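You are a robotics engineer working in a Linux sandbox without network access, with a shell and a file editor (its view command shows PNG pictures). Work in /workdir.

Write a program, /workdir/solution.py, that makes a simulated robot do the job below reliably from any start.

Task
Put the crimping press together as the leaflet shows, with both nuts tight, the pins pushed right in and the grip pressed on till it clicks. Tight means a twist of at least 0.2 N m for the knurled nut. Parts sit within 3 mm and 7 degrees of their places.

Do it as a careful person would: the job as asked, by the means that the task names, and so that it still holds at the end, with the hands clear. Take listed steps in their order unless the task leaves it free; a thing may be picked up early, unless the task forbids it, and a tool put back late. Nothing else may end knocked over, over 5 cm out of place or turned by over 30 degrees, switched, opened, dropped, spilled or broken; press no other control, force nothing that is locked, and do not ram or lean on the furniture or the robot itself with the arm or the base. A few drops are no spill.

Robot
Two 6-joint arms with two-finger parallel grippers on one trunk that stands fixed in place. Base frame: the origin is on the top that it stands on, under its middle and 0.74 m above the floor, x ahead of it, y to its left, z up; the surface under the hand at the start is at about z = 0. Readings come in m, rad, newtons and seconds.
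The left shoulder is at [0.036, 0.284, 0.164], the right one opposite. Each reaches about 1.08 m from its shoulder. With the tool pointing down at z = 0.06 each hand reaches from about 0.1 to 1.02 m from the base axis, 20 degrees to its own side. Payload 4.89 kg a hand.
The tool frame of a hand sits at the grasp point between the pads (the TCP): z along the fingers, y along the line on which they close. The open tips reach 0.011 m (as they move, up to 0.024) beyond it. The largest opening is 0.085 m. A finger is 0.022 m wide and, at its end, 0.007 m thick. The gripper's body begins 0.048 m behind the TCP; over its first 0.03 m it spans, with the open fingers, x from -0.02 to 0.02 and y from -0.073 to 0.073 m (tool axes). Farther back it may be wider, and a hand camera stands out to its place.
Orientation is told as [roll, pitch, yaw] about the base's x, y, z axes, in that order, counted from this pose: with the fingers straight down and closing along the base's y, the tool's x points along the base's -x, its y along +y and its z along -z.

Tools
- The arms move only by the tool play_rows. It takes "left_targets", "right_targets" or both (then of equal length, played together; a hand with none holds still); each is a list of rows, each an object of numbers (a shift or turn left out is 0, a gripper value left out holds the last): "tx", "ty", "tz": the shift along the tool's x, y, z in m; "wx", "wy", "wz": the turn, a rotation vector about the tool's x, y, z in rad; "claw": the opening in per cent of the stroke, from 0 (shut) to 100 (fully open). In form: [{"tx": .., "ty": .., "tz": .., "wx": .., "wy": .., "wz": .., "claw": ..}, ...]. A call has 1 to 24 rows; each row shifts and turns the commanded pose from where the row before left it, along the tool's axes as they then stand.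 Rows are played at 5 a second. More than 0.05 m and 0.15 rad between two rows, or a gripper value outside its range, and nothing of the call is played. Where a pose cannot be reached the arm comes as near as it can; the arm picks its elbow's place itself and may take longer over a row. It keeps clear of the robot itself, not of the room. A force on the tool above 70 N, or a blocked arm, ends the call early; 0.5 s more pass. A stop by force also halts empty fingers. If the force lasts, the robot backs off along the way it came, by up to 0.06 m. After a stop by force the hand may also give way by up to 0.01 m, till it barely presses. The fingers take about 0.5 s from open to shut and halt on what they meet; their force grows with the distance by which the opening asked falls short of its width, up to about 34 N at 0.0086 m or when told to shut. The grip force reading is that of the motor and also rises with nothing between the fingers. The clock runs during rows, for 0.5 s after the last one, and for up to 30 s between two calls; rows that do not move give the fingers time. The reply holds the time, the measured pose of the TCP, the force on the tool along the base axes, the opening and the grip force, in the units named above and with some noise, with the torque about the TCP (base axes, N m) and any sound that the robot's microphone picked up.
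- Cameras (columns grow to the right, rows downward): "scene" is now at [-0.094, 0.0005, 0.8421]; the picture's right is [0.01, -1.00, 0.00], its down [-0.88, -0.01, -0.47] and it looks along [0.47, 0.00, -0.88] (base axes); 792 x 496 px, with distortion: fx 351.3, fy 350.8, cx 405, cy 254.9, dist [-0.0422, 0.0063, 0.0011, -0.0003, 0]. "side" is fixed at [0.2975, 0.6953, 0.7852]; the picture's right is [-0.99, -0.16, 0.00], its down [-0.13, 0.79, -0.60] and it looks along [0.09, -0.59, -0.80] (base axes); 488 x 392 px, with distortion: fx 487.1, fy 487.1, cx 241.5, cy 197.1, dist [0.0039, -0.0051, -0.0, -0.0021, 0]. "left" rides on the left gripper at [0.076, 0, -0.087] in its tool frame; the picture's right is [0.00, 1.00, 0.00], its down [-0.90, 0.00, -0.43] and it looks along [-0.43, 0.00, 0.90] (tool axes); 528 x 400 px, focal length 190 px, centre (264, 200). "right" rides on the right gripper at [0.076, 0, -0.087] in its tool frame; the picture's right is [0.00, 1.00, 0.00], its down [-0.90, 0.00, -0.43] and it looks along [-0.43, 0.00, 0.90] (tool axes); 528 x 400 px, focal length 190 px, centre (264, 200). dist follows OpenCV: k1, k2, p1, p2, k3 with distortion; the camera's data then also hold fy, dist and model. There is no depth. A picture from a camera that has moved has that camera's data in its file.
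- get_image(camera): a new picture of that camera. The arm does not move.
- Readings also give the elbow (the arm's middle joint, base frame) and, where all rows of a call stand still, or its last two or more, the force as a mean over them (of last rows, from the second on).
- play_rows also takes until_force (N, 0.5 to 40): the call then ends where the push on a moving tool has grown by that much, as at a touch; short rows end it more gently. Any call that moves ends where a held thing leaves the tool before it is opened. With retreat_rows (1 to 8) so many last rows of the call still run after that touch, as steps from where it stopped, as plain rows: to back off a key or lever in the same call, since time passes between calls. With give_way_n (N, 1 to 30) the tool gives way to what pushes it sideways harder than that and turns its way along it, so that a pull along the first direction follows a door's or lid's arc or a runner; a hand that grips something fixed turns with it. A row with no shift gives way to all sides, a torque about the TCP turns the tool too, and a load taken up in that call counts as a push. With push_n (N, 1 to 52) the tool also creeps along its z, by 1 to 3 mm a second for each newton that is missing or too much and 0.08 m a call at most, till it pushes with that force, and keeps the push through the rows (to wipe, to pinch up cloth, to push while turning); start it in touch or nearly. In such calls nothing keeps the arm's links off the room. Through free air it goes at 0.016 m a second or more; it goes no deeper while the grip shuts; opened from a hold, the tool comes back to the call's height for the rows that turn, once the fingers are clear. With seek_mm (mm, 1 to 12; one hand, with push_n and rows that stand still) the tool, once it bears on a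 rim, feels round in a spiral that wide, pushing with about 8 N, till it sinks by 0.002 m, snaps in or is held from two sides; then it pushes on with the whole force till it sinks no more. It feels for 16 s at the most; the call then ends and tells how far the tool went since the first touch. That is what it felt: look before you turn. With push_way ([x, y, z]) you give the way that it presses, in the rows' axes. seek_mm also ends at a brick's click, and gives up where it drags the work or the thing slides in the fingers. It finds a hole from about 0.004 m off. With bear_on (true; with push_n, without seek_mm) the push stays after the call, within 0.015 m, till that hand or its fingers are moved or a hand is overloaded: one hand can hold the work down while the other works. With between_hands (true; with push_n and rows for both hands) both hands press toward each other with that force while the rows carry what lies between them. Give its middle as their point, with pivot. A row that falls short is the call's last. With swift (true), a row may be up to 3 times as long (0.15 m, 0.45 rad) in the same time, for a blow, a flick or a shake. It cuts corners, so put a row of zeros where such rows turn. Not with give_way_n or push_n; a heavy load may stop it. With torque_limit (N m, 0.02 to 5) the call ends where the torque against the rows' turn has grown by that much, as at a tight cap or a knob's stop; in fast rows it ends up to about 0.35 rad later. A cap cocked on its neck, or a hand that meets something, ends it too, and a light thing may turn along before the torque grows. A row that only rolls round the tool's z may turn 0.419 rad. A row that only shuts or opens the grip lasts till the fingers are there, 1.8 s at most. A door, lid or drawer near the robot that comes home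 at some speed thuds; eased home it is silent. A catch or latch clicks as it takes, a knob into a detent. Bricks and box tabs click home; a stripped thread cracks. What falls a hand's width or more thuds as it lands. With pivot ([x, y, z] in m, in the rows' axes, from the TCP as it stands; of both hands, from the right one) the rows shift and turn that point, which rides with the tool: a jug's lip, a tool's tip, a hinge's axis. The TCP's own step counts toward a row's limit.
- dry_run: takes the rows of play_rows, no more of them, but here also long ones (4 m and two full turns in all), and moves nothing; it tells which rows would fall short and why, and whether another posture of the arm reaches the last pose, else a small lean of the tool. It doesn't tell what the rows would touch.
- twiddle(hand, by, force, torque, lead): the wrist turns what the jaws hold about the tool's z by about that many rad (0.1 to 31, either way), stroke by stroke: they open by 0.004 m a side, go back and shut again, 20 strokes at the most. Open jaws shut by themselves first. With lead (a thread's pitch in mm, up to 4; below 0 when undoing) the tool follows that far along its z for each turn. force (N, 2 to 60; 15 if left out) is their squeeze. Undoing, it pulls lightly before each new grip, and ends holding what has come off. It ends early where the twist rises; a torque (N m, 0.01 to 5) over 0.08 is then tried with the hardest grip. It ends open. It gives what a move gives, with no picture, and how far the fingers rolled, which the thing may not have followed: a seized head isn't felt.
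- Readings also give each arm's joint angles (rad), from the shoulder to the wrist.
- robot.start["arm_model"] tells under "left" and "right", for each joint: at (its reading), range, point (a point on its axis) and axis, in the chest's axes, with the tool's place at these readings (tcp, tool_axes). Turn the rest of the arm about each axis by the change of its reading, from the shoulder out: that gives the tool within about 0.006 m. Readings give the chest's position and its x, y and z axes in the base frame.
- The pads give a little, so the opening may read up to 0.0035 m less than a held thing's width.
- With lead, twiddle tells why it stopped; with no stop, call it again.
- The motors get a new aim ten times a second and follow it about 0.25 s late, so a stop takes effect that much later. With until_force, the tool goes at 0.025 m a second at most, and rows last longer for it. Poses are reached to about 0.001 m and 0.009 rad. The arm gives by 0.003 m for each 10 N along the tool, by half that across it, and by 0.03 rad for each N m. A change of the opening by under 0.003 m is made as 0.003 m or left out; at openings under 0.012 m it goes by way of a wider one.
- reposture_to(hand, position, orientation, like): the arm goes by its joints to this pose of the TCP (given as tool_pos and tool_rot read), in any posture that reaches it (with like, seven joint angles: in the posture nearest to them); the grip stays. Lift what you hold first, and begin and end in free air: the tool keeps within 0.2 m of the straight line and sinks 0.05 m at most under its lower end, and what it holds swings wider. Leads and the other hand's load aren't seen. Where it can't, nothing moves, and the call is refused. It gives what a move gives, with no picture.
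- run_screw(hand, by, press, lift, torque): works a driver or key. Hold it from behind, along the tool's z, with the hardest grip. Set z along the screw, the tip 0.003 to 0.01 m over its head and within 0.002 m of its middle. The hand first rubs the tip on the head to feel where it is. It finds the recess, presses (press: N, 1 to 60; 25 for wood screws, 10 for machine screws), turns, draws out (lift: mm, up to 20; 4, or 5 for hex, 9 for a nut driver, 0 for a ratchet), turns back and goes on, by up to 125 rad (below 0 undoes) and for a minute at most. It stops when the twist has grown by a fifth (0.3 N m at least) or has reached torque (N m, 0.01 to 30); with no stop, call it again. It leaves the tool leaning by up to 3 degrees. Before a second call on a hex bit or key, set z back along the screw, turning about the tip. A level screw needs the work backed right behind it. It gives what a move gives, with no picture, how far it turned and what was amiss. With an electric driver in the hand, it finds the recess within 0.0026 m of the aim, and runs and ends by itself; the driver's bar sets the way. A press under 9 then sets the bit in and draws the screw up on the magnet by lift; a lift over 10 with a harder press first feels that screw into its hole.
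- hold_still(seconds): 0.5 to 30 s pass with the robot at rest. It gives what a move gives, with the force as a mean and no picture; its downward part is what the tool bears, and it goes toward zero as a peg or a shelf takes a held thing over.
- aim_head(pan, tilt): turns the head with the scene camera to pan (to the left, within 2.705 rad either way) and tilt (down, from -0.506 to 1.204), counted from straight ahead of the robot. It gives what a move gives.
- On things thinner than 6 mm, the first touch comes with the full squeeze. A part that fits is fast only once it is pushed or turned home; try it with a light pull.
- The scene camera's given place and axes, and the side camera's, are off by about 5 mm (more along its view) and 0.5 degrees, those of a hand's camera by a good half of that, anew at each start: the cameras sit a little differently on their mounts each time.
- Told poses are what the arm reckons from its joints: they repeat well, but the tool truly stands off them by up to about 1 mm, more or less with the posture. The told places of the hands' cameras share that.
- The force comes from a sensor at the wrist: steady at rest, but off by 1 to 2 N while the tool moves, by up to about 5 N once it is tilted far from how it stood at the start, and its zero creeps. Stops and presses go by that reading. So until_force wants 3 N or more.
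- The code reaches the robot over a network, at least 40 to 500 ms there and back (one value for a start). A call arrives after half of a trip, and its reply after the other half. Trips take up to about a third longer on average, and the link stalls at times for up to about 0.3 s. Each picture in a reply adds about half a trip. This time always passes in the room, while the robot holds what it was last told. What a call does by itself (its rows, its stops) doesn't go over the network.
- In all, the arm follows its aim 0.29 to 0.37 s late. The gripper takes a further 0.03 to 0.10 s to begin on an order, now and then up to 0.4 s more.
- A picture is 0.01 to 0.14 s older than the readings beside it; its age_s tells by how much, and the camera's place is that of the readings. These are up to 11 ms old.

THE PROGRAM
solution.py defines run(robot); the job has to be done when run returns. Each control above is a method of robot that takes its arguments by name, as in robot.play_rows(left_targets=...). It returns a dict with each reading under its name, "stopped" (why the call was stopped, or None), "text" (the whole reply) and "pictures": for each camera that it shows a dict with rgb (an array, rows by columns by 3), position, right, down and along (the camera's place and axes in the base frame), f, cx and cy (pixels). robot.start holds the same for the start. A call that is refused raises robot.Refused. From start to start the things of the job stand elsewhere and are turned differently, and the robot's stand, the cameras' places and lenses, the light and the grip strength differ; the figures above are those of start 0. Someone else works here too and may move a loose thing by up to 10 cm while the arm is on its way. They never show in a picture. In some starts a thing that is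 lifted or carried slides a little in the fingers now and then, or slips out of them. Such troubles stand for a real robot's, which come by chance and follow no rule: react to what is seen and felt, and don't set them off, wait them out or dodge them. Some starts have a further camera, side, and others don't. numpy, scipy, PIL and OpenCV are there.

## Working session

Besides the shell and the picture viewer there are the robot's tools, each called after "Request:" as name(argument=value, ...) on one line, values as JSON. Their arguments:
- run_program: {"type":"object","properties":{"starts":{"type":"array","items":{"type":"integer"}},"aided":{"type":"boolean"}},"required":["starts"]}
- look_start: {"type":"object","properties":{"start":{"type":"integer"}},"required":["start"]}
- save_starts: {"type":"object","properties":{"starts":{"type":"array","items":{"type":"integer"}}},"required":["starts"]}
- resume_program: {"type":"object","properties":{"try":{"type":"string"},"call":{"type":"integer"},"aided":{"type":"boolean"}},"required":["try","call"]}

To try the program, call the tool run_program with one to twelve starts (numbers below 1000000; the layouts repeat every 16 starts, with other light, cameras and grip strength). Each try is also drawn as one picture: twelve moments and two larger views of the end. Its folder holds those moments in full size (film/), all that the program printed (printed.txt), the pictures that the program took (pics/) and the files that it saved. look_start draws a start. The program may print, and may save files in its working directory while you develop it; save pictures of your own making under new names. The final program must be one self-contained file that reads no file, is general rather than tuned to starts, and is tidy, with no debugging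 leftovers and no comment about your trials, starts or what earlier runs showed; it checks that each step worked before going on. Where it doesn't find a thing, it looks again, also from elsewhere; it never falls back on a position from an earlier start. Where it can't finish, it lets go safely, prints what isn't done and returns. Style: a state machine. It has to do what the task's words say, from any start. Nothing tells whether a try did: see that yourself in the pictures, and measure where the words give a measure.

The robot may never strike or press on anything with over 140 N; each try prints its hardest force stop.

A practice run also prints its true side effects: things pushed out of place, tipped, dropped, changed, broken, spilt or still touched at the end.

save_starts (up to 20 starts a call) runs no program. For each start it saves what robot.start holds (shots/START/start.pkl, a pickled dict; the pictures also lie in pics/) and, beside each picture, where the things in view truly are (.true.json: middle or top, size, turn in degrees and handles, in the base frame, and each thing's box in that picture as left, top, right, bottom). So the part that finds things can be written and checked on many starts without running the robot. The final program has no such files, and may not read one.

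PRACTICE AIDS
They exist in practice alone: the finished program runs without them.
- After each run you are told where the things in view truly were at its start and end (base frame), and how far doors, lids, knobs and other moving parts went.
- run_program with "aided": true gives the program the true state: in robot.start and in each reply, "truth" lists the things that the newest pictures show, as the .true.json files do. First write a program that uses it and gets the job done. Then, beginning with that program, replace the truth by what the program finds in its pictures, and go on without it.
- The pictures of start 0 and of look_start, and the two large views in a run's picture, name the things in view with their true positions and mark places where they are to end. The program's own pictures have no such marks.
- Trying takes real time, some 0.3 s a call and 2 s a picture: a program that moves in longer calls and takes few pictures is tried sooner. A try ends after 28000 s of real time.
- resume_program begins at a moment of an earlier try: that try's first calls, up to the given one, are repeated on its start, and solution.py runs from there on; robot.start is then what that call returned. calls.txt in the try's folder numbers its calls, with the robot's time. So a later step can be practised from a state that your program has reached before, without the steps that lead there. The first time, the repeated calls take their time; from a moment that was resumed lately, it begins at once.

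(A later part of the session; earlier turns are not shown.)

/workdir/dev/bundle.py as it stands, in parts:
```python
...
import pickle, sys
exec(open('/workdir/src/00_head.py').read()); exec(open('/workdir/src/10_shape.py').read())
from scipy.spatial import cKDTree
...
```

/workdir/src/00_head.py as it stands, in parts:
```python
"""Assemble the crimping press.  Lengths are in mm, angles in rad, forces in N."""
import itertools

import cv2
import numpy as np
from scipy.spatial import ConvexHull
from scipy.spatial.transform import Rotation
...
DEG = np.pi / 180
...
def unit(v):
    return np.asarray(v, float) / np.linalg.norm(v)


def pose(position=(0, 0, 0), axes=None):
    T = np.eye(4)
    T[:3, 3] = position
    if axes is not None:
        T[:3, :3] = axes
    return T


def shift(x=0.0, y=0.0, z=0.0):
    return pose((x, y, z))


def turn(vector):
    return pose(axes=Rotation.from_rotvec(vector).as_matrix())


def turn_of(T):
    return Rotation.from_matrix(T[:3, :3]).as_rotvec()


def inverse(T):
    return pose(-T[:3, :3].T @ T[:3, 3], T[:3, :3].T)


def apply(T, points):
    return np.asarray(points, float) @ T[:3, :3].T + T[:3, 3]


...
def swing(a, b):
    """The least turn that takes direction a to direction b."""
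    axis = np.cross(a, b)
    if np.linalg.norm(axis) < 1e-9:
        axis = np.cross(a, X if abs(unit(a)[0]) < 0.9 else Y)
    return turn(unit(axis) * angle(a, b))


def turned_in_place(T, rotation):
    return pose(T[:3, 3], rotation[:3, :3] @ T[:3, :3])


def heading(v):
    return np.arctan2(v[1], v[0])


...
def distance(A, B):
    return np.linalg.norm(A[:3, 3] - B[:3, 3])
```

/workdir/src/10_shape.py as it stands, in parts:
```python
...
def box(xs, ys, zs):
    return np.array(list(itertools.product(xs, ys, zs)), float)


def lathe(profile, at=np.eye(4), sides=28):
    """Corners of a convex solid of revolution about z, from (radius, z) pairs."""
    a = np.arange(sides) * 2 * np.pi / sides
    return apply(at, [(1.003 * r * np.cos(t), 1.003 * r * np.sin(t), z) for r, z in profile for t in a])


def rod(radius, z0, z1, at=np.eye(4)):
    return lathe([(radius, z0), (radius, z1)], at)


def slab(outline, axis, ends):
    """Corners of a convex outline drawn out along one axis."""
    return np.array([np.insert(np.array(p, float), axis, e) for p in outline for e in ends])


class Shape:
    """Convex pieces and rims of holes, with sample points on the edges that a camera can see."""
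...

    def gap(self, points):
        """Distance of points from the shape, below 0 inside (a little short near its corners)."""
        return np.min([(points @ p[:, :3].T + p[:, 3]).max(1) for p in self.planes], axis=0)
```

View /workdir/tmp/a.png

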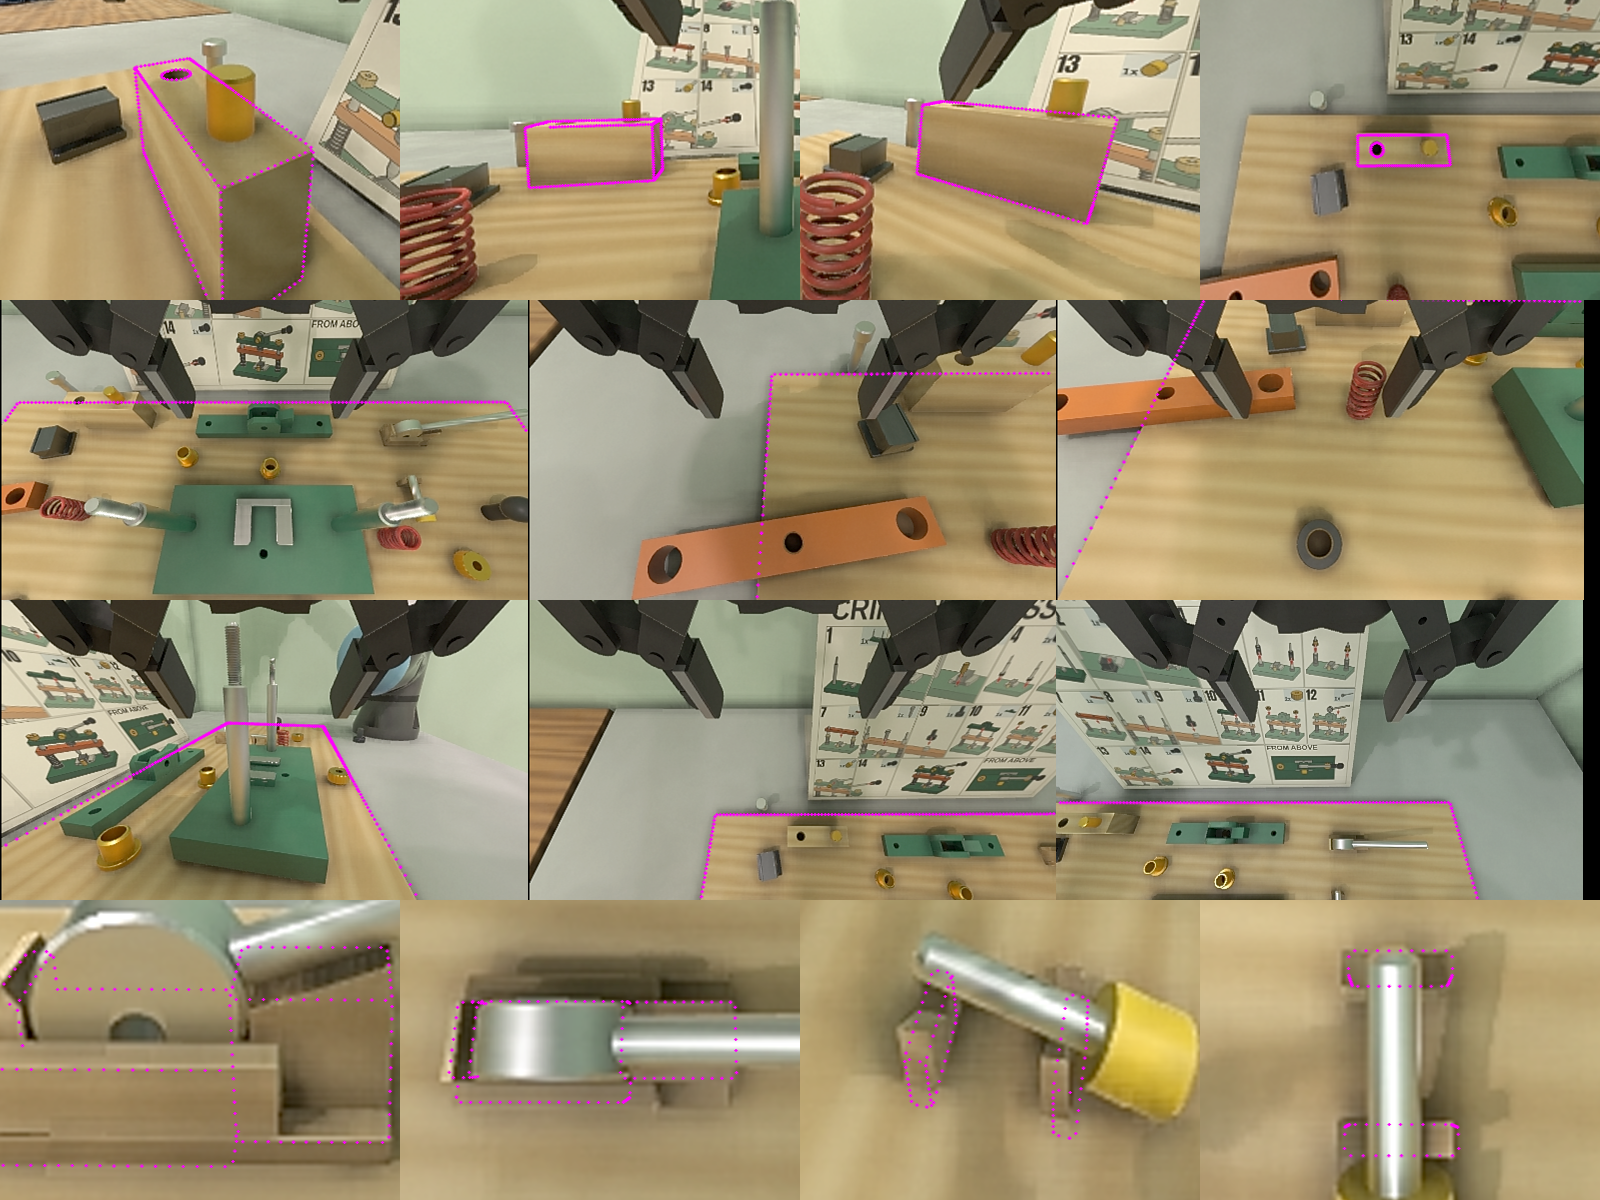

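```bash
cd /workdir; python3 - <<'EOF'
s=open('src/10_shape.py').read()
s=s.replace('''    def gap(self, points):
        """Distance of points from the shape, below 0 inside (a little short near its corners)."""
        return np.min([(points @ p[:, :3].T + p[:, 3]).max(1) for p in self.planes], axis=0)
''','''    def gap(self, points):
        """Distance of points from the shape, below 0 inside (a little short near its corners)."""
        return np.min([(points @ p[:, :3].T + p[:, 3]).max(1) for p in self.planes], axis=0)

    @functools.cached_property
    def skin(self):
        return np.vstack([skin_of(corners, 3.0) for corners in self.pieces])


def skin_of(corners, spacing):
    """Points strewn over the surface of a convex piece, its corners among them."""
    points = [corners]
    for triangle in corners[ConvexHull(corners).simplices]:
        n = int(np.linalg.norm(triangle - np.roll(triangle, 1, 0), axis=1).max() / spacing) + 1
        points.append(np.array([(i, j, n - i - j) for i in range(n + 1) for j in range(n + 1 - i)]) / n @ triangle)
    points = np.vstack(points)
    return points[np.unique(np.floor(points / spacing), axis=0, return_index=True)[1]]
''')
open('src/10_shape.py','w').write(s)
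s=open('src/00_head.py').read()
s=s.replace('import itertools\n','import functools\nimport itertools\nfrom collections import namedtuple\n')
open('src/00_head.py','w').write(s)
EOF
cat > src/20_kit.py <<'EOF'


# ---------------------------------------------------------------- the kit
# Press frame: origin on the table under the middle between the posts, x away from the robot, y to its left.

BOARD_TOP, BASE_TOP, SHOULDER, STUD_TOP = 9.0, 33.0, 125.0, 156.0
POST_Y, DIE_PIN_X = 76.0, -26.0
LEVER_RISE = 20 * DEG
SIDES = (1, -1)


def rail(side, inner, lead_in, zs):
    outline = [(-18, 28), (18, 28), (18, inner), (-15, inner), (-18, inner + lead_in)]
    return slab([(x, side * y) for x, y in outline], 2, zs)


BASE = Shape([box((-58, 42), (-100, 100), (BOARD_TOP, BASE_TOP)), box((18, 25), (-28, 28), (BASE_TOP, 41.6))]
             + [rail(s, 12.6, 2.2, (38.5, 41.6)) for s in SIDES]
             + [rail(s, 18.6, 2.2, (BASE_TOP, 38.5)) for s in SIDES]
             + [rod(7, BASE_TOP, SHOULDER, shift(y=s * POST_Y)) for s in SIDES]
             + [rod(3.9, SHOULDER, STUD_TOP, shift(y=s * POST_Y)) for s in SIDES],
             [(np.array([DIE_PIN_X, 0, BASE_TOP]), Z, 4.2)], spacing=3.0)
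BOARD = Shape([box((-110, 180), (-380, 380), (0, BOARD_TOP))], spacing=8.0)
HOLDERS = Shape([box((129, 157), (160, 250), (BOARD_TOP, 55)),
                 box((104, 126), (-203, -164), (BOARD_TOP, 26)), box((108, 122), (-168, -164), (26, 33)),
                 slab([(-202, BOARD_TOP), (-222, BOARD_TOP), (-222, 36), (-202, 29)], 0, (108, 122)),
                 box((20, 24), (-184, -166), (BOARD_TOP, 23)), box((48, 52), (-184, -166), (BOARD_TOP, 23))])
ROOM = Shape([slab([(202, 0), (352, 266), (362, 266), (410, 0)], 1, (-212, 212)),
              box((405, 500), (-750, 1200), (0, 1500)), box((-700, 500), (-750, -645), (0, 1500))], spacing=100.0)
TABLE = Shape([box((-700, 500), (-750, 1200), (-50, 0))], spacing=100.0)

Site = namedtuple('Site', 'centre closing width depths cost')
Site.__doc__ = 'A place to grip a part; the finger tips reach past its centre by one of the depths.'


class Kind:
    """One sort of part.  Round ones are turned about their z axis, which is up in the leaflet."""

    def __init__(self, name, colour, shape, sites, round_=True, flips=(), count=1):
        self.name, self.colour, self.shape, self.sites = name, colour, shape, sites
        self.round, self.count = round_, count
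        self.symmetries = [np.eye(4)] + [pose(shape.middle) @ turn(np.pi * a) @ pose(-shape.middle) for a in flips]


def band(z, radius, depths, cost=0.0):
    return Site(z * Z, Y, 2 * radius, depths, cost)


def bore(radius, *heights):
    """Rims of a bore along z; the first height is that of a face that looks up."""
    return [(z * Z, s * Z, radius) for z, s in zip(heights, SIDES)]


def ball(radius, z):
    return lathe([(radius * np.cos(a), z + radius * np.sin(a)) for a in np.linspace(-0.9, np.pi / 2, 10)], sides=24)


def head_shape():
    cheek = [(-21, 14), (21, 14), (21, 32.5), (13, 40), (-13, 40), (-21, 32.5)]
    return Shape([box((-15.4, 15.4), (-92, 92), (0, 14)), box((-7.4, 7.4), (16.5, 21), (14, 32)),
                  slab([(-16.7, 14), (-37, 14), (-37, 39.3), (-16.7, 32)], 0, (-7.4, 7.4))]
                 + [slab(cheek, 0, (s * 7.4, s * 15.4)) for s in SIDES],
                 [(np.array([0, s * POST_Y, z]), n, 4.3) for s in SIDES for z, n in ((14, Z), (0, -Z))]
                 + [(np.array([s * 15.4, 0, 27]), s * X, 4.2) for s in SIDES])


DIE = Kind('anvil die', 'dark', Shape([box((-17.5, 17.5), (-18, 18), (0, 5)), box((-17.5, 17.5), (-11.8, 11.8), (5, 22))]),
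           [Site(16 * Z, Y, 23.6, (5.5, 4), 0), Site(12 * Z, X, 35, (6, 3), 2)], False, [Z])
DIE_PIN = Kind('die pin', 'brass', Shape([rod(4, 0, 14), rod(7, 14, 32)], spacing=1.5), [band(25, 7, (6, 4))])
SEAT = Kind('spring seat', 'dark', Shape([rod(12, 0, 12)], bore(7.1, 12, 0), 1.5),
            [band(6, 12, (4.2, 2.5, 7))], flips=[X], count=2)
SPRING = Kind('return spring', 'red', Shape([rod(10.3, 0.7, 39.3)], bore(7.7, 39.3, 0.7)),
              [band(30, 10.5, (7, 4)), band(10, 10.5, (7, 4)), band(20, 10.5, (7,), 1)], flips=[X], count=2)
BUSH = Kind('guide bush', 'brass', Shape([rod(13, 0, 4), lathe([(9.5, 4), (9.5, 18.5), (8.3, 20)])], bore(7.1, 20, 0), 1.5),
            [band(13, 9.5, (7.2, 4)), band(2, 13, (6, 3), 3)], count=2)
RAM = Kind('ram plate', 'orange',
           Shape([box((-15, 15), (-92, 92), (0, 16))],
                 [(np.array([0, s * POST_Y, z]), n, 9.7 if s else 6.1) for s in (-1, 0, 1) for z, n in ((16, Z), (0, -Z))]),
           [Site(np.array([0, y, 8]), X, 30, (6, 3), abs(y) / 15) for y in (0, 15, -15, 35, -35)]
           + [Site(8 * Z, Z, 16, (6,), 3)], False, [X, Y, Z])
PUNCH = Kind('crimping punch', 'steel',
             Shape([lathe([(2.3, 0), (5.9, 8), (5.9, 40)]), lathe([(9, 40), (9, 49), (8, 50)])], spacing=1.5),
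             [band(45, 9, (4, 6.5)), band(24, 6, (4, 7), 3)])
CAP = Kind('thrust cap', 'dark', Shape([rod(12.8, 0, 12), rod(6, 12, 31)], [(0 * Z, -Z, 9.3)], 1.5),
           [band(23, 6, (9, 5)), band(6, 12.8, (4.2, 2.5, 8), 1)])
HEAD = Kind('press head', 'green', head_shape(),
            [Site(np.array([0, y, 24]), X, 30.8, (14, 8), abs(y) / 8) for y in (0, 8, -8)]
            + [Site(np.array([0, y, 7]), X, 30.8, (5,), 4) for y in (35, -35)] + [Site(20 * Z, Z, 40, (6,), 4)], False)
NUT = Kind('knurled nut', 'brass', Shape([rod(7, 0, 3), rod(12.5, 3, 15)], bore(4.1, 15, 0), 1.5),
           [band(9, 12.7, (5.5, 3, 8))], count=2)
LEVER = Kind('cam lever', 'steel',
             Shape([rod(16, -7, 7, swing(Z, X)), rod(4.5, 15, 115, swing(Z, -Y))],
                   [(np.array([s * 7, 1.7, -4.7]), s * X, 4.2) for s in SIDES]),
             [Site(-y * Y, X, 9, (5, 3), abs(y - 52) / 20) for y in (52, 62, 75)]
             + [Site(0 * Z, X, 14, (5,), 4), Site(-40 * Y, Z, 9, (3,), 4)], False)
PIVOT_PIN = Kind('pivot pin', 'yellow', Shape([lathe([(3, 0), (4, 1.5), (4, 37)]), rod(9, 37, 52)], spacing=1.5),
                 [band(45.5, 9, (5, 3, 7))])
GRIP = Kind('grip', 'dark', Shape([rod(8.5, 0, 22), ball(13, 31)], [(0 * Z, -Z, 4.7)], 1.5),
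            [band(9, 8.5, (5, 3)), band(31, 13, (6, 9), 1)])
KINDS = (DIE, DIE_PIN, SEAT, SPRING, BUSH, RAM, PUNCH, CAP, HEAD, NUT, LEVER, PIVOT_PIN, GRIP)
EOF
cat > src/30_hand.py <<'EOF'


# ---------------------------------------------------------------- the robot's own shape

STROKE = 85.2
CAMERA_AT = np.array([76.0, 0.0, -87.0])
HEAD_POLE = (np.array([-15.0, 0, 0]), np.array([-60.0, 0, 850]), 45.0)
HAND_BALLS = np.array([(79, 0, -97, 22), (55, 0, -110, 12), (-42, 0, -101, 28), (0, 0, -105, 42), (0, 0, -140, 42)], float)


def tip_reach(opening):
    """How far the finger tips lie beyond the TCP."""
    return np.sqrt(57.15 ** 2 - (opening / 2 - 6) ** 2) - 32.9


def pad(opening, side):
    tip = tip_reach(opening)
    return box((-11, 11), side * (opening / 2 + np.array([0.2, 6.8])), (tip - 37.5, tip))


@functools.lru_cache(None)
def hand_pieces(opening):
    y, tip = opening / 2, tip_reach(opening)
    knuckle = (60 + 8 * np.sqrt(opening / STROKE), -63 - 0.3 * opening)
    outlines = [(9.5, [(y + 6, tip - 7), (y + 12, tip - 7), (y + 13.5, tip - 40), (y + 6, tip - 40)]),
                (14, [(y + 2, tip - 38), (y + 13, tip - 38), (y + 29, tip - 45), (y + 22, tip - 53), (y + 2, tip - 48)]),
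                (12, [(y + 29, tip - 45), (y + 19, tip - 50), (knuckle[0] - 14, knuckle[1] - 4), knuckle]),
                (19.5, [(y + 2, tip - 46), (y + 13, tip - 50), (20, -82), (7, -80)])]
    pieces = [slab([(-22, -48), (22, -48), (41, -70), (38, -95), (-38, -95), (-41, -70)], 0, (-18, 18))]
    for s in SIDES:
        pieces += [pad(opening, s)] + [slab([(s * a, b) for a, b in outline], 0, (-half, half)) for half, outline in outlines]
    return pieces


@functools.lru_cache(None)
def hand_shape(opening):
    return Shape(hand_pieces(opening), spacing=100.0)


@functools.lru_cache(None)
def hand_balls(opening):
    """The hand as rows of x, y, z, radius; the rough parts behind the fingers get some slack."""
    points = np.vstack([skin_of(corners, 4.0 if corners[:, 2].min() > -35 else 7.0) for corners in hand_pieces(opening)])
    return np.vstack([np.c_[points, np.where(points[:, 2] < tip_reach(opening) - 39, 1.5, 0.0)], HAND_BALLS])


def balls_along(capsules, step=35.0):
    return np.vstack([np.linspace((*a, r), (*b, r), int(np.linalg.norm(b - a) / step) + 2) for a, b, r in capsules])


def placed(T, balls):
    return np.c_[apply(T, balls[:, :3]), balls[:, 3]]


def gap_between(a, b):
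    return (cdist(a[:, :3], b[:, :3]) - a[:, 3:] - b[:, 3]).min()


class Linkage:
    """Kinematics of one arm, elbow up, from the robot's own description of it."""

    def __init__(self, model, chest):
        points = chest + 1000 * np.array(model['point'])
        self.foot = points[0] * (1, 1, 0)
        self.height = points[1][2]
        self.upper, self.fore, self.wrist, self.flange = 425.0, 392.0, 100.0, 242.0
        self.offset = 134.0 * np.sign(-self.foot[1])
        self.ranges = np.array(model['range'])

    def frame(self, pan):
        return np.array([np.cos(pan), np.sin(pan), 0]), np.array([-np.sin(pan), np.cos(pan), 0])

    def solve(self, T):
        """Pan, lift, bend and the wrist's nod, cock and spin for a tool pose, or None."""
        centre = T[:3, 3] - self.flange * T[:3, 2] - self.foot
        if np.hypot(*centre[:2]) < abs(self.offset) + 15:
            return None
        pan = heading(centre) - np.arcsin(self.offset / np.hypot(*centre[:2]))
        ahead, across = self.frame(pan)
        cock = np.arcsin(T[:3, 2] @ across)
        if abs(cock) > 1.2:
            return None
        link = unit(np.cross(T[:3, 2], across))
        first = centre - self.wrist * link
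        out, up = first @ ahead, first[2] - self.height
        cosine = (out ** 2 + up ** 2 - self.upper ** 2 - self.fore ** 2) / (2 * self.upper * self.fore)
        bend = np.arccos(np.clip(cosine, -1, 1))
        lift = np.arctan2(out, up) - np.arctan2(self.fore * np.sin(bend), self.upper + self.fore * np.cos(bend))
        nod = np.arctan2(link[2], link @ ahead)
        spin = np.arctan2(-T[:3, 1] @ link, -T[:3, 0] @ link)
        joints = np.array([pan, lift, 0, bend, lift + bend + nod, np.pi / 2, spin])
        inside = (joints > self.ranges[:, 0] + 0.05) & (joints < self.ranges[:, 1] - 0.05)
        return np.array([pan, lift, bend, nod, cock, spin]) if bend > 0.3 and inside[[0, 1, 3, 4, 6]].all() else None

    def axes(self, pan, nod, cock, spin):
        return (turn(pan * Z) @ turn(-nod * Y) @ turn(cock * X) @ turn(spin * Z))[:3, :3] @ np.diag([-1.0, 1, -1])

    def links(self, T, posture):
        """Balls that fill the shoulder and upper arm, the forearm, and the wrist."""
        pan, lift, bend, nod = posture[:4]
        ahead, across = self.frame(pan)
        inward = across * np.sign(self.offset)
        shoulder = self.foot + self.height * Z
        elbow = shoulder + self.upper * (np.sin(lift) * ahead + np.cos(lift) * Z)
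        first = elbow + self.fore * (np.sin(lift + bend) * ahead + np.cos(lift + bend) * Z)
        centre = T[:3, 3] - self.flange * T[:3, 2]
        link = np.cos(nod) * ahead + np.sin(nod) * Z
        root = [(self.foot + 20 * Z, self.foot + 60 * Z, 68), (self.foot + 60 * Z, shoulder + 20 * Z, 60),
                (shoulder + 38 * inward, shoulder + 158 * inward, 60), (shoulder + 138 * inward, elbow + 138 * inward, 50)]
        fore = [(elbow + 27 * inward, elbow + 147 * inward, 56), (elbow + 7 * inward, first + 7 * inward, 40)]
        wrist = [(first - 13 * inward, first + 127 * inward, 40), (centre - 120 * link, centre, 40),
                 (centre - 20 * T[:3, 2], centre + 100 * T[:3, 2], 40)]
        return balls_along(root), balls_along(fore), balls_along(wrist)

    def sweep(self, A, B):
        """Tool poses from A to B, swung round the arm's foot, or None if either is out of reach."""
        a, b = self.solve(A), self.solve(B)
        if a is None or b is None:
            return None
        ends = [np.r_[heading(T[:3, 3] - self.foot), np.hypot(*(T[:3, 3] - self.foot)[:2]), T[2, 3], q[[0, 3, 4, 5]]]
                for T, q in ((A, a), (B, b))]
        poses = []
        for way, out, z, *wrist in np.linspace(*ends, 41):
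            poses.append(pose(self.foot + (out * np.cos(way), out * np.sin(way), z), self.axes(*wrist)))
        need = max(max(distance(p, q) / 46, np.linalg.norm(turn_of(inverse(p) @ q)) / 0.14) for p, q in zip(poses, poses[1:]))
        count = int(40 * need) + 1
        return [pose(self.foot + (out * np.cos(way), out * np.sin(way), z), self.axes(*wrist))
                for way, out, z, *wrist in np.linspace(*ends, count + 1)[1:]]
EOF
sed -i 's/^from scipy.spatial import ConvexHull/from scipy.spatial import ConvexHull\nfrom scipy.spatial.distance import cdist/' src/00_head.py
cat > dev/lib.py <<'EOF'
import glob,pickle,sys,os,time,json
for _f in sorted(glob.glob('/workdir/src/*.py')): exec(compile(open(_f).read(),_f,'exec'))
sys.path.insert(0,'/workdir/tmp')
from vw import tile
def start(s): return pickle.load(open(f'/workdir/shots/{s}/start.pkl','rb'))
EOF
cat > tmp/t.py <<'EOF'
exec(open('/workdir/dev/lib.py').read())
d=start(3)
for h in ('left','right'):
    k=Linkage(d['arm_model'][h],1000*np.array(d['chest position']))
    T=pose(1000*np.array(d[h+'_tool_pos']),Rotation.from_euler('xyz',d[h+'_tool_rot']).as_matrix()@np.diag([-1.,1,-1]))
    q=k.solve(T); print(q.round(3),d[h+'_joint angles'], np.abs(k.axes(*q[[0,3,4,5]])-T[:3,:3]).max())
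    T=turned_in_place(T,turn([0.3,-0.4,1.0])); q=k.solve(T); print(q,np.abs(k.axes(*q[[0,3,4,5]])-T[:3,:3]).max())
    t=time.time(); 
    for i in range(100): l=k.links(T,k.solve(T))
    print((time.time()-t)*10,'ms',[len(x) for x in l])
t=time.time();print(len(hand_balls(30)),time.time()-t)
for k in KINDS: print(k.name,len(k.shape.points),len(k.shape.skin))
EOF
time python3 tmp/t.py
```

```text
[-0.161 -0.004  1.684 -0.002  0.002  0.161] [0.161, -0.003, 0.0, 1.682, 1.677, 1.573, 0.161] 2.220446049250313e-16
[-0.38330492  0.03842258  1.71507267  0.01497133  0.47699804  1.40048274] 2.220446049250313e-16
0.6848859786987305 ms [27, 18, 16]
[-0.073  0.176  1.396  0.     0.     0.073] [-0.072, 0.175, 0.0, 1.396, 1.573, 1.571, -0.072] 1.1102230246251565e-16
[-0.27357586  0.05317282  1.6224999   0.07416328  0.47359034  1.27594188] 1.1102230246251565e-16
0.6809425354003906 ms [27, 18, 16]
1656 0.03050684928894043
anvil die 304 684
die pin 700 224
spring seat 396 237
return spring 636 440
guide bush 648 328
ram plate 618 2240
crimping punch 1120 300
thrust cap 795 412
press head 1034 3022
knurled nut 482 361
cam lever 1796 828
pivot pin 1120 332
grip 1288 484
real	0m2.482s
user	0m2.111s
sys	0m0.422s
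```

```bash
cd /workdir && ls && wc -l src/* dev/* && cat src/00_head.py src/10_shape.py
```

```text
dev
pics
runs
shots
solution.py
src
start0
tmp
   75 src/00_head.py
   99 src/10_shape.py
  100 src/20_kit.py
  128 src/30_hand.py
   40 dev/base0.py
   80 dev/bundle.py
   22 dev/e1.py
   48 dev/e2.py
   51 dev/e3.py
    5 dev/lib.py
   20 dev/m1.py
   22 dev/m2.py
   27 dev/m3.py
   25 dev/m4.py
   18 dev/m5.py
  760 total
"""Assemble the crimping press.  Lengths are in mm, angles in rad, forces in N."""
import functools
import itertools
from collections import namedtuple

import cv2
import numpy as np
from scipy.spatial import ConvexHull
from scipy.spatial.distance import cdist
from scipy.spatial.transform import Rotation

X, Y, Z = np.eye(3)
DEG = np.pi / 180


# ---------------------------------------------------------------- poses (4 x 4 matrices)

def unit(v):
    return np.asarray(v, float) / np.linalg.norm(v)


def pose(position=(0, 0, 0), axes=None):
    T = np.eye(4)
    T[:3, 3] = position
    if axes is not None:
        T[:3, :3] = axes
    return T


def shift(x=0.0, y=0.0, z=0.0):
    return pose((x, y, z))


def turn(vector):
    return pose(axes=Rotation.from_rotvec(vector).as_matrix())


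def turn_of(T):
    return Rotation.from_matrix(T[:3, :3]).as_rotvec()


def inverse(T):
    return pose(-T[:3, :3].T @ T[:3, 3], T[:3, :3].T)


def apply(T, points):
    return np.asarray(points, float) @ T[:3, :3].T + T[:3, 3]


def angle(a, b):
    return np.arctan2(np.linalg.norm(np.cross(a, b)), np.dot(a, b))


def swing(a, b):
    """The least turn that takes direction a to direction b."""
    axis = np.cross(a, b)
    if np.linalg.norm(axis) < 1e-9:
        axis = np.cross(a, X if abs(unit(a)[0]) < 0.9 else Y)
    return turn(unit(axis) * angle(a, b))


def turned_in_place(T, rotation):
    return pose(T[:3, 3], rotation[:3, :3] @ T[:3, :3])


def heading(v):
    return np.arctan2(v[1], v[0])


def wrap(a):
    return (a + np.pi) % (2 * np.pi) - np.pi


def distance(A, B):
    return np.linalg.norm(A[:3, 3] - B[:3, 3])


# ---------------------------------------------------------------- shapes

def box(xs, ys, zs):
    return np.array(list(itertools.product(xs, ys, zs)), float)


def lathe(profile, at=np.eye(4), sides=28):
    """Corners of a convex solid of revolution about z, from (radius, z) pairs."""
    a = np.arange(sides) * 2 * np.pi / sides
    return apply(at, [(1.003 * r * np.cos(t), 1.003 * r * np.sin(t), z) for r, z in profile for t in a])


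def rod(radius, z0, z1, at=np.eye(4)):
    return lathe([(radius, z0), (radius, z1)], at)


def slab(outline, axis, ends):
    """Corners of a convex outline drawn out along one axis."""
    return np.array([np.insert(np.array(p, float), axis, e) for p in outline for e in ends])


class Shape:
    """Convex pieces and rims of holes, with sample points on the edges that a camera can see."""

    def __init__(self, pieces, rims=(), spacing=2.0):
        self.pieces = pieces
        self.corners = np.vstack(pieces)
        self.middle = (self.corners.min(0) + self.corners.max(0)) / 2
        self.radius = np.linalg.norm(self.corners - self.middle, axis=1).max()
        self.planes = []
        samples = []
        for corners in pieces:
            hull = ConvexHull(corners)
            self.planes.append(np.unique(hull.equations.round(4), axis=0))
            normals = hull.equations[:, :3]
            for i, j in zip(*np.nonzero(hull.neighbors > np.arange(len(normals))[:, None])):
                n1, n2 = normals[i], normals[hull.neighbors[i, j]]
                if n1 @ n2 > 0.9999:
                    continue
                a, b = corners[np.delete(hull.simplices[i], j)]
                length = np.linalg.norm(b - a)
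                count = max(1, round(length / spacing))
                samples += [(*(a + (b - a) * (k + 0.5) / count), *(b - a) / length, *n1, *n2,
                             n1 @ n2 < 0.95, length / count) for k in range(count)]
        for centre, normal, radius in rims:
            frame = pose(centre) @ swing(Z, normal)
            count = max(16, round(2 * np.pi * radius / spacing))
            for a in np.arange(count) * 2 * np.pi / count:
                out = frame[:3, :2] @ (np.cos(a), np.sin(a))
                samples.append((*(centre + radius * out), *np.cross(normal, out), *normal, *normal,
                                True, 2 * np.pi * radius / count))
        table = np.array(samples, float)
        self.points, self.tangents, self.n1, self.n2 = (table[:, k:k + 3] for k in (0, 3, 6, 9))
        self.sharp, self.lengths = table[:, 12] > 0, table[:, 13]

    def hides(self, points, eye, grow=-0.3):
        """Which points lie behind the shape as seen from the eye (all in the shape's frame)."""
        hidden = np.zeros(len(points), bool)
        for planes in self.planes:
            start = points @ planes[:, :3].T + planes[:, 3] - grow
            end = planes[:, :3] @ eye + planes[:, 3] - grow
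            with np.errstate(divide='ignore', invalid='ignore'):
                cross = start / (start - end)
            enter = np.where(start > 0, np.where(end > 0, 2.0, cross), 0.0).max(1)
            leave = np.where((start <= 0) & (end > 0), cross, 1.0).min(1)
            hidden |= enter < leave
        return hidden

    def contour(self, eye):
        """Points, tangents and lengths of the visible edges, and which of them are outline."""
        sight = eye - self.points
        sight /= np.linalg.norm(sight, axis=1)[:, None]
        f1, f2 = (sight * self.n1).sum(1), (sight * self.n2).sum(1)
        outline = f1 * f2 < 0
        keep = np.nonzero(outline | self.sharp & (np.minimum(f1, f2) > 0.15))[0]
        keep = keep[~self.hides(self.points[keep], eye)]
        tangents = np.where(self.sharp[keep, None], self.tangents[keep],
                            np.cross(self.n1[keep] + self.n2[keep], sight[keep]))
        return self.points[keep], tangents, self.lengths[keep], outline[keep]

    def gap(self, points):
        """Distance of points from the shape, below 0 inside (a little short near its corners)."""
        return np.min([(points @ p[:, :3].T + p[:, 3]).max(1) for p in self.planes], axis=0)

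    def skin(self):
        return np.vstack([skin_of(corners, 3.0) for corners in self.pieces])


def skin_of(corners, spacing):
    """Points strewn over the surface of a convex piece, its corners among them."""
    points = [corners]
    for triangle in corners[ConvexHull(corners).simplices]:
        n = int(np.linalg.norm(triangle - np.roll(triangle, 1, 0), axis=1).max() / spacing) + 1
        points.append(np.array([(i, j, n - i - j) for i in range(n + 1) for j in range(n + 1 - i)]) / n @ triangle)
    points = np.vstack(points)
    return points[np.unique(np.floor(points / spacing), axis=0, return_index=True)[1]]
```

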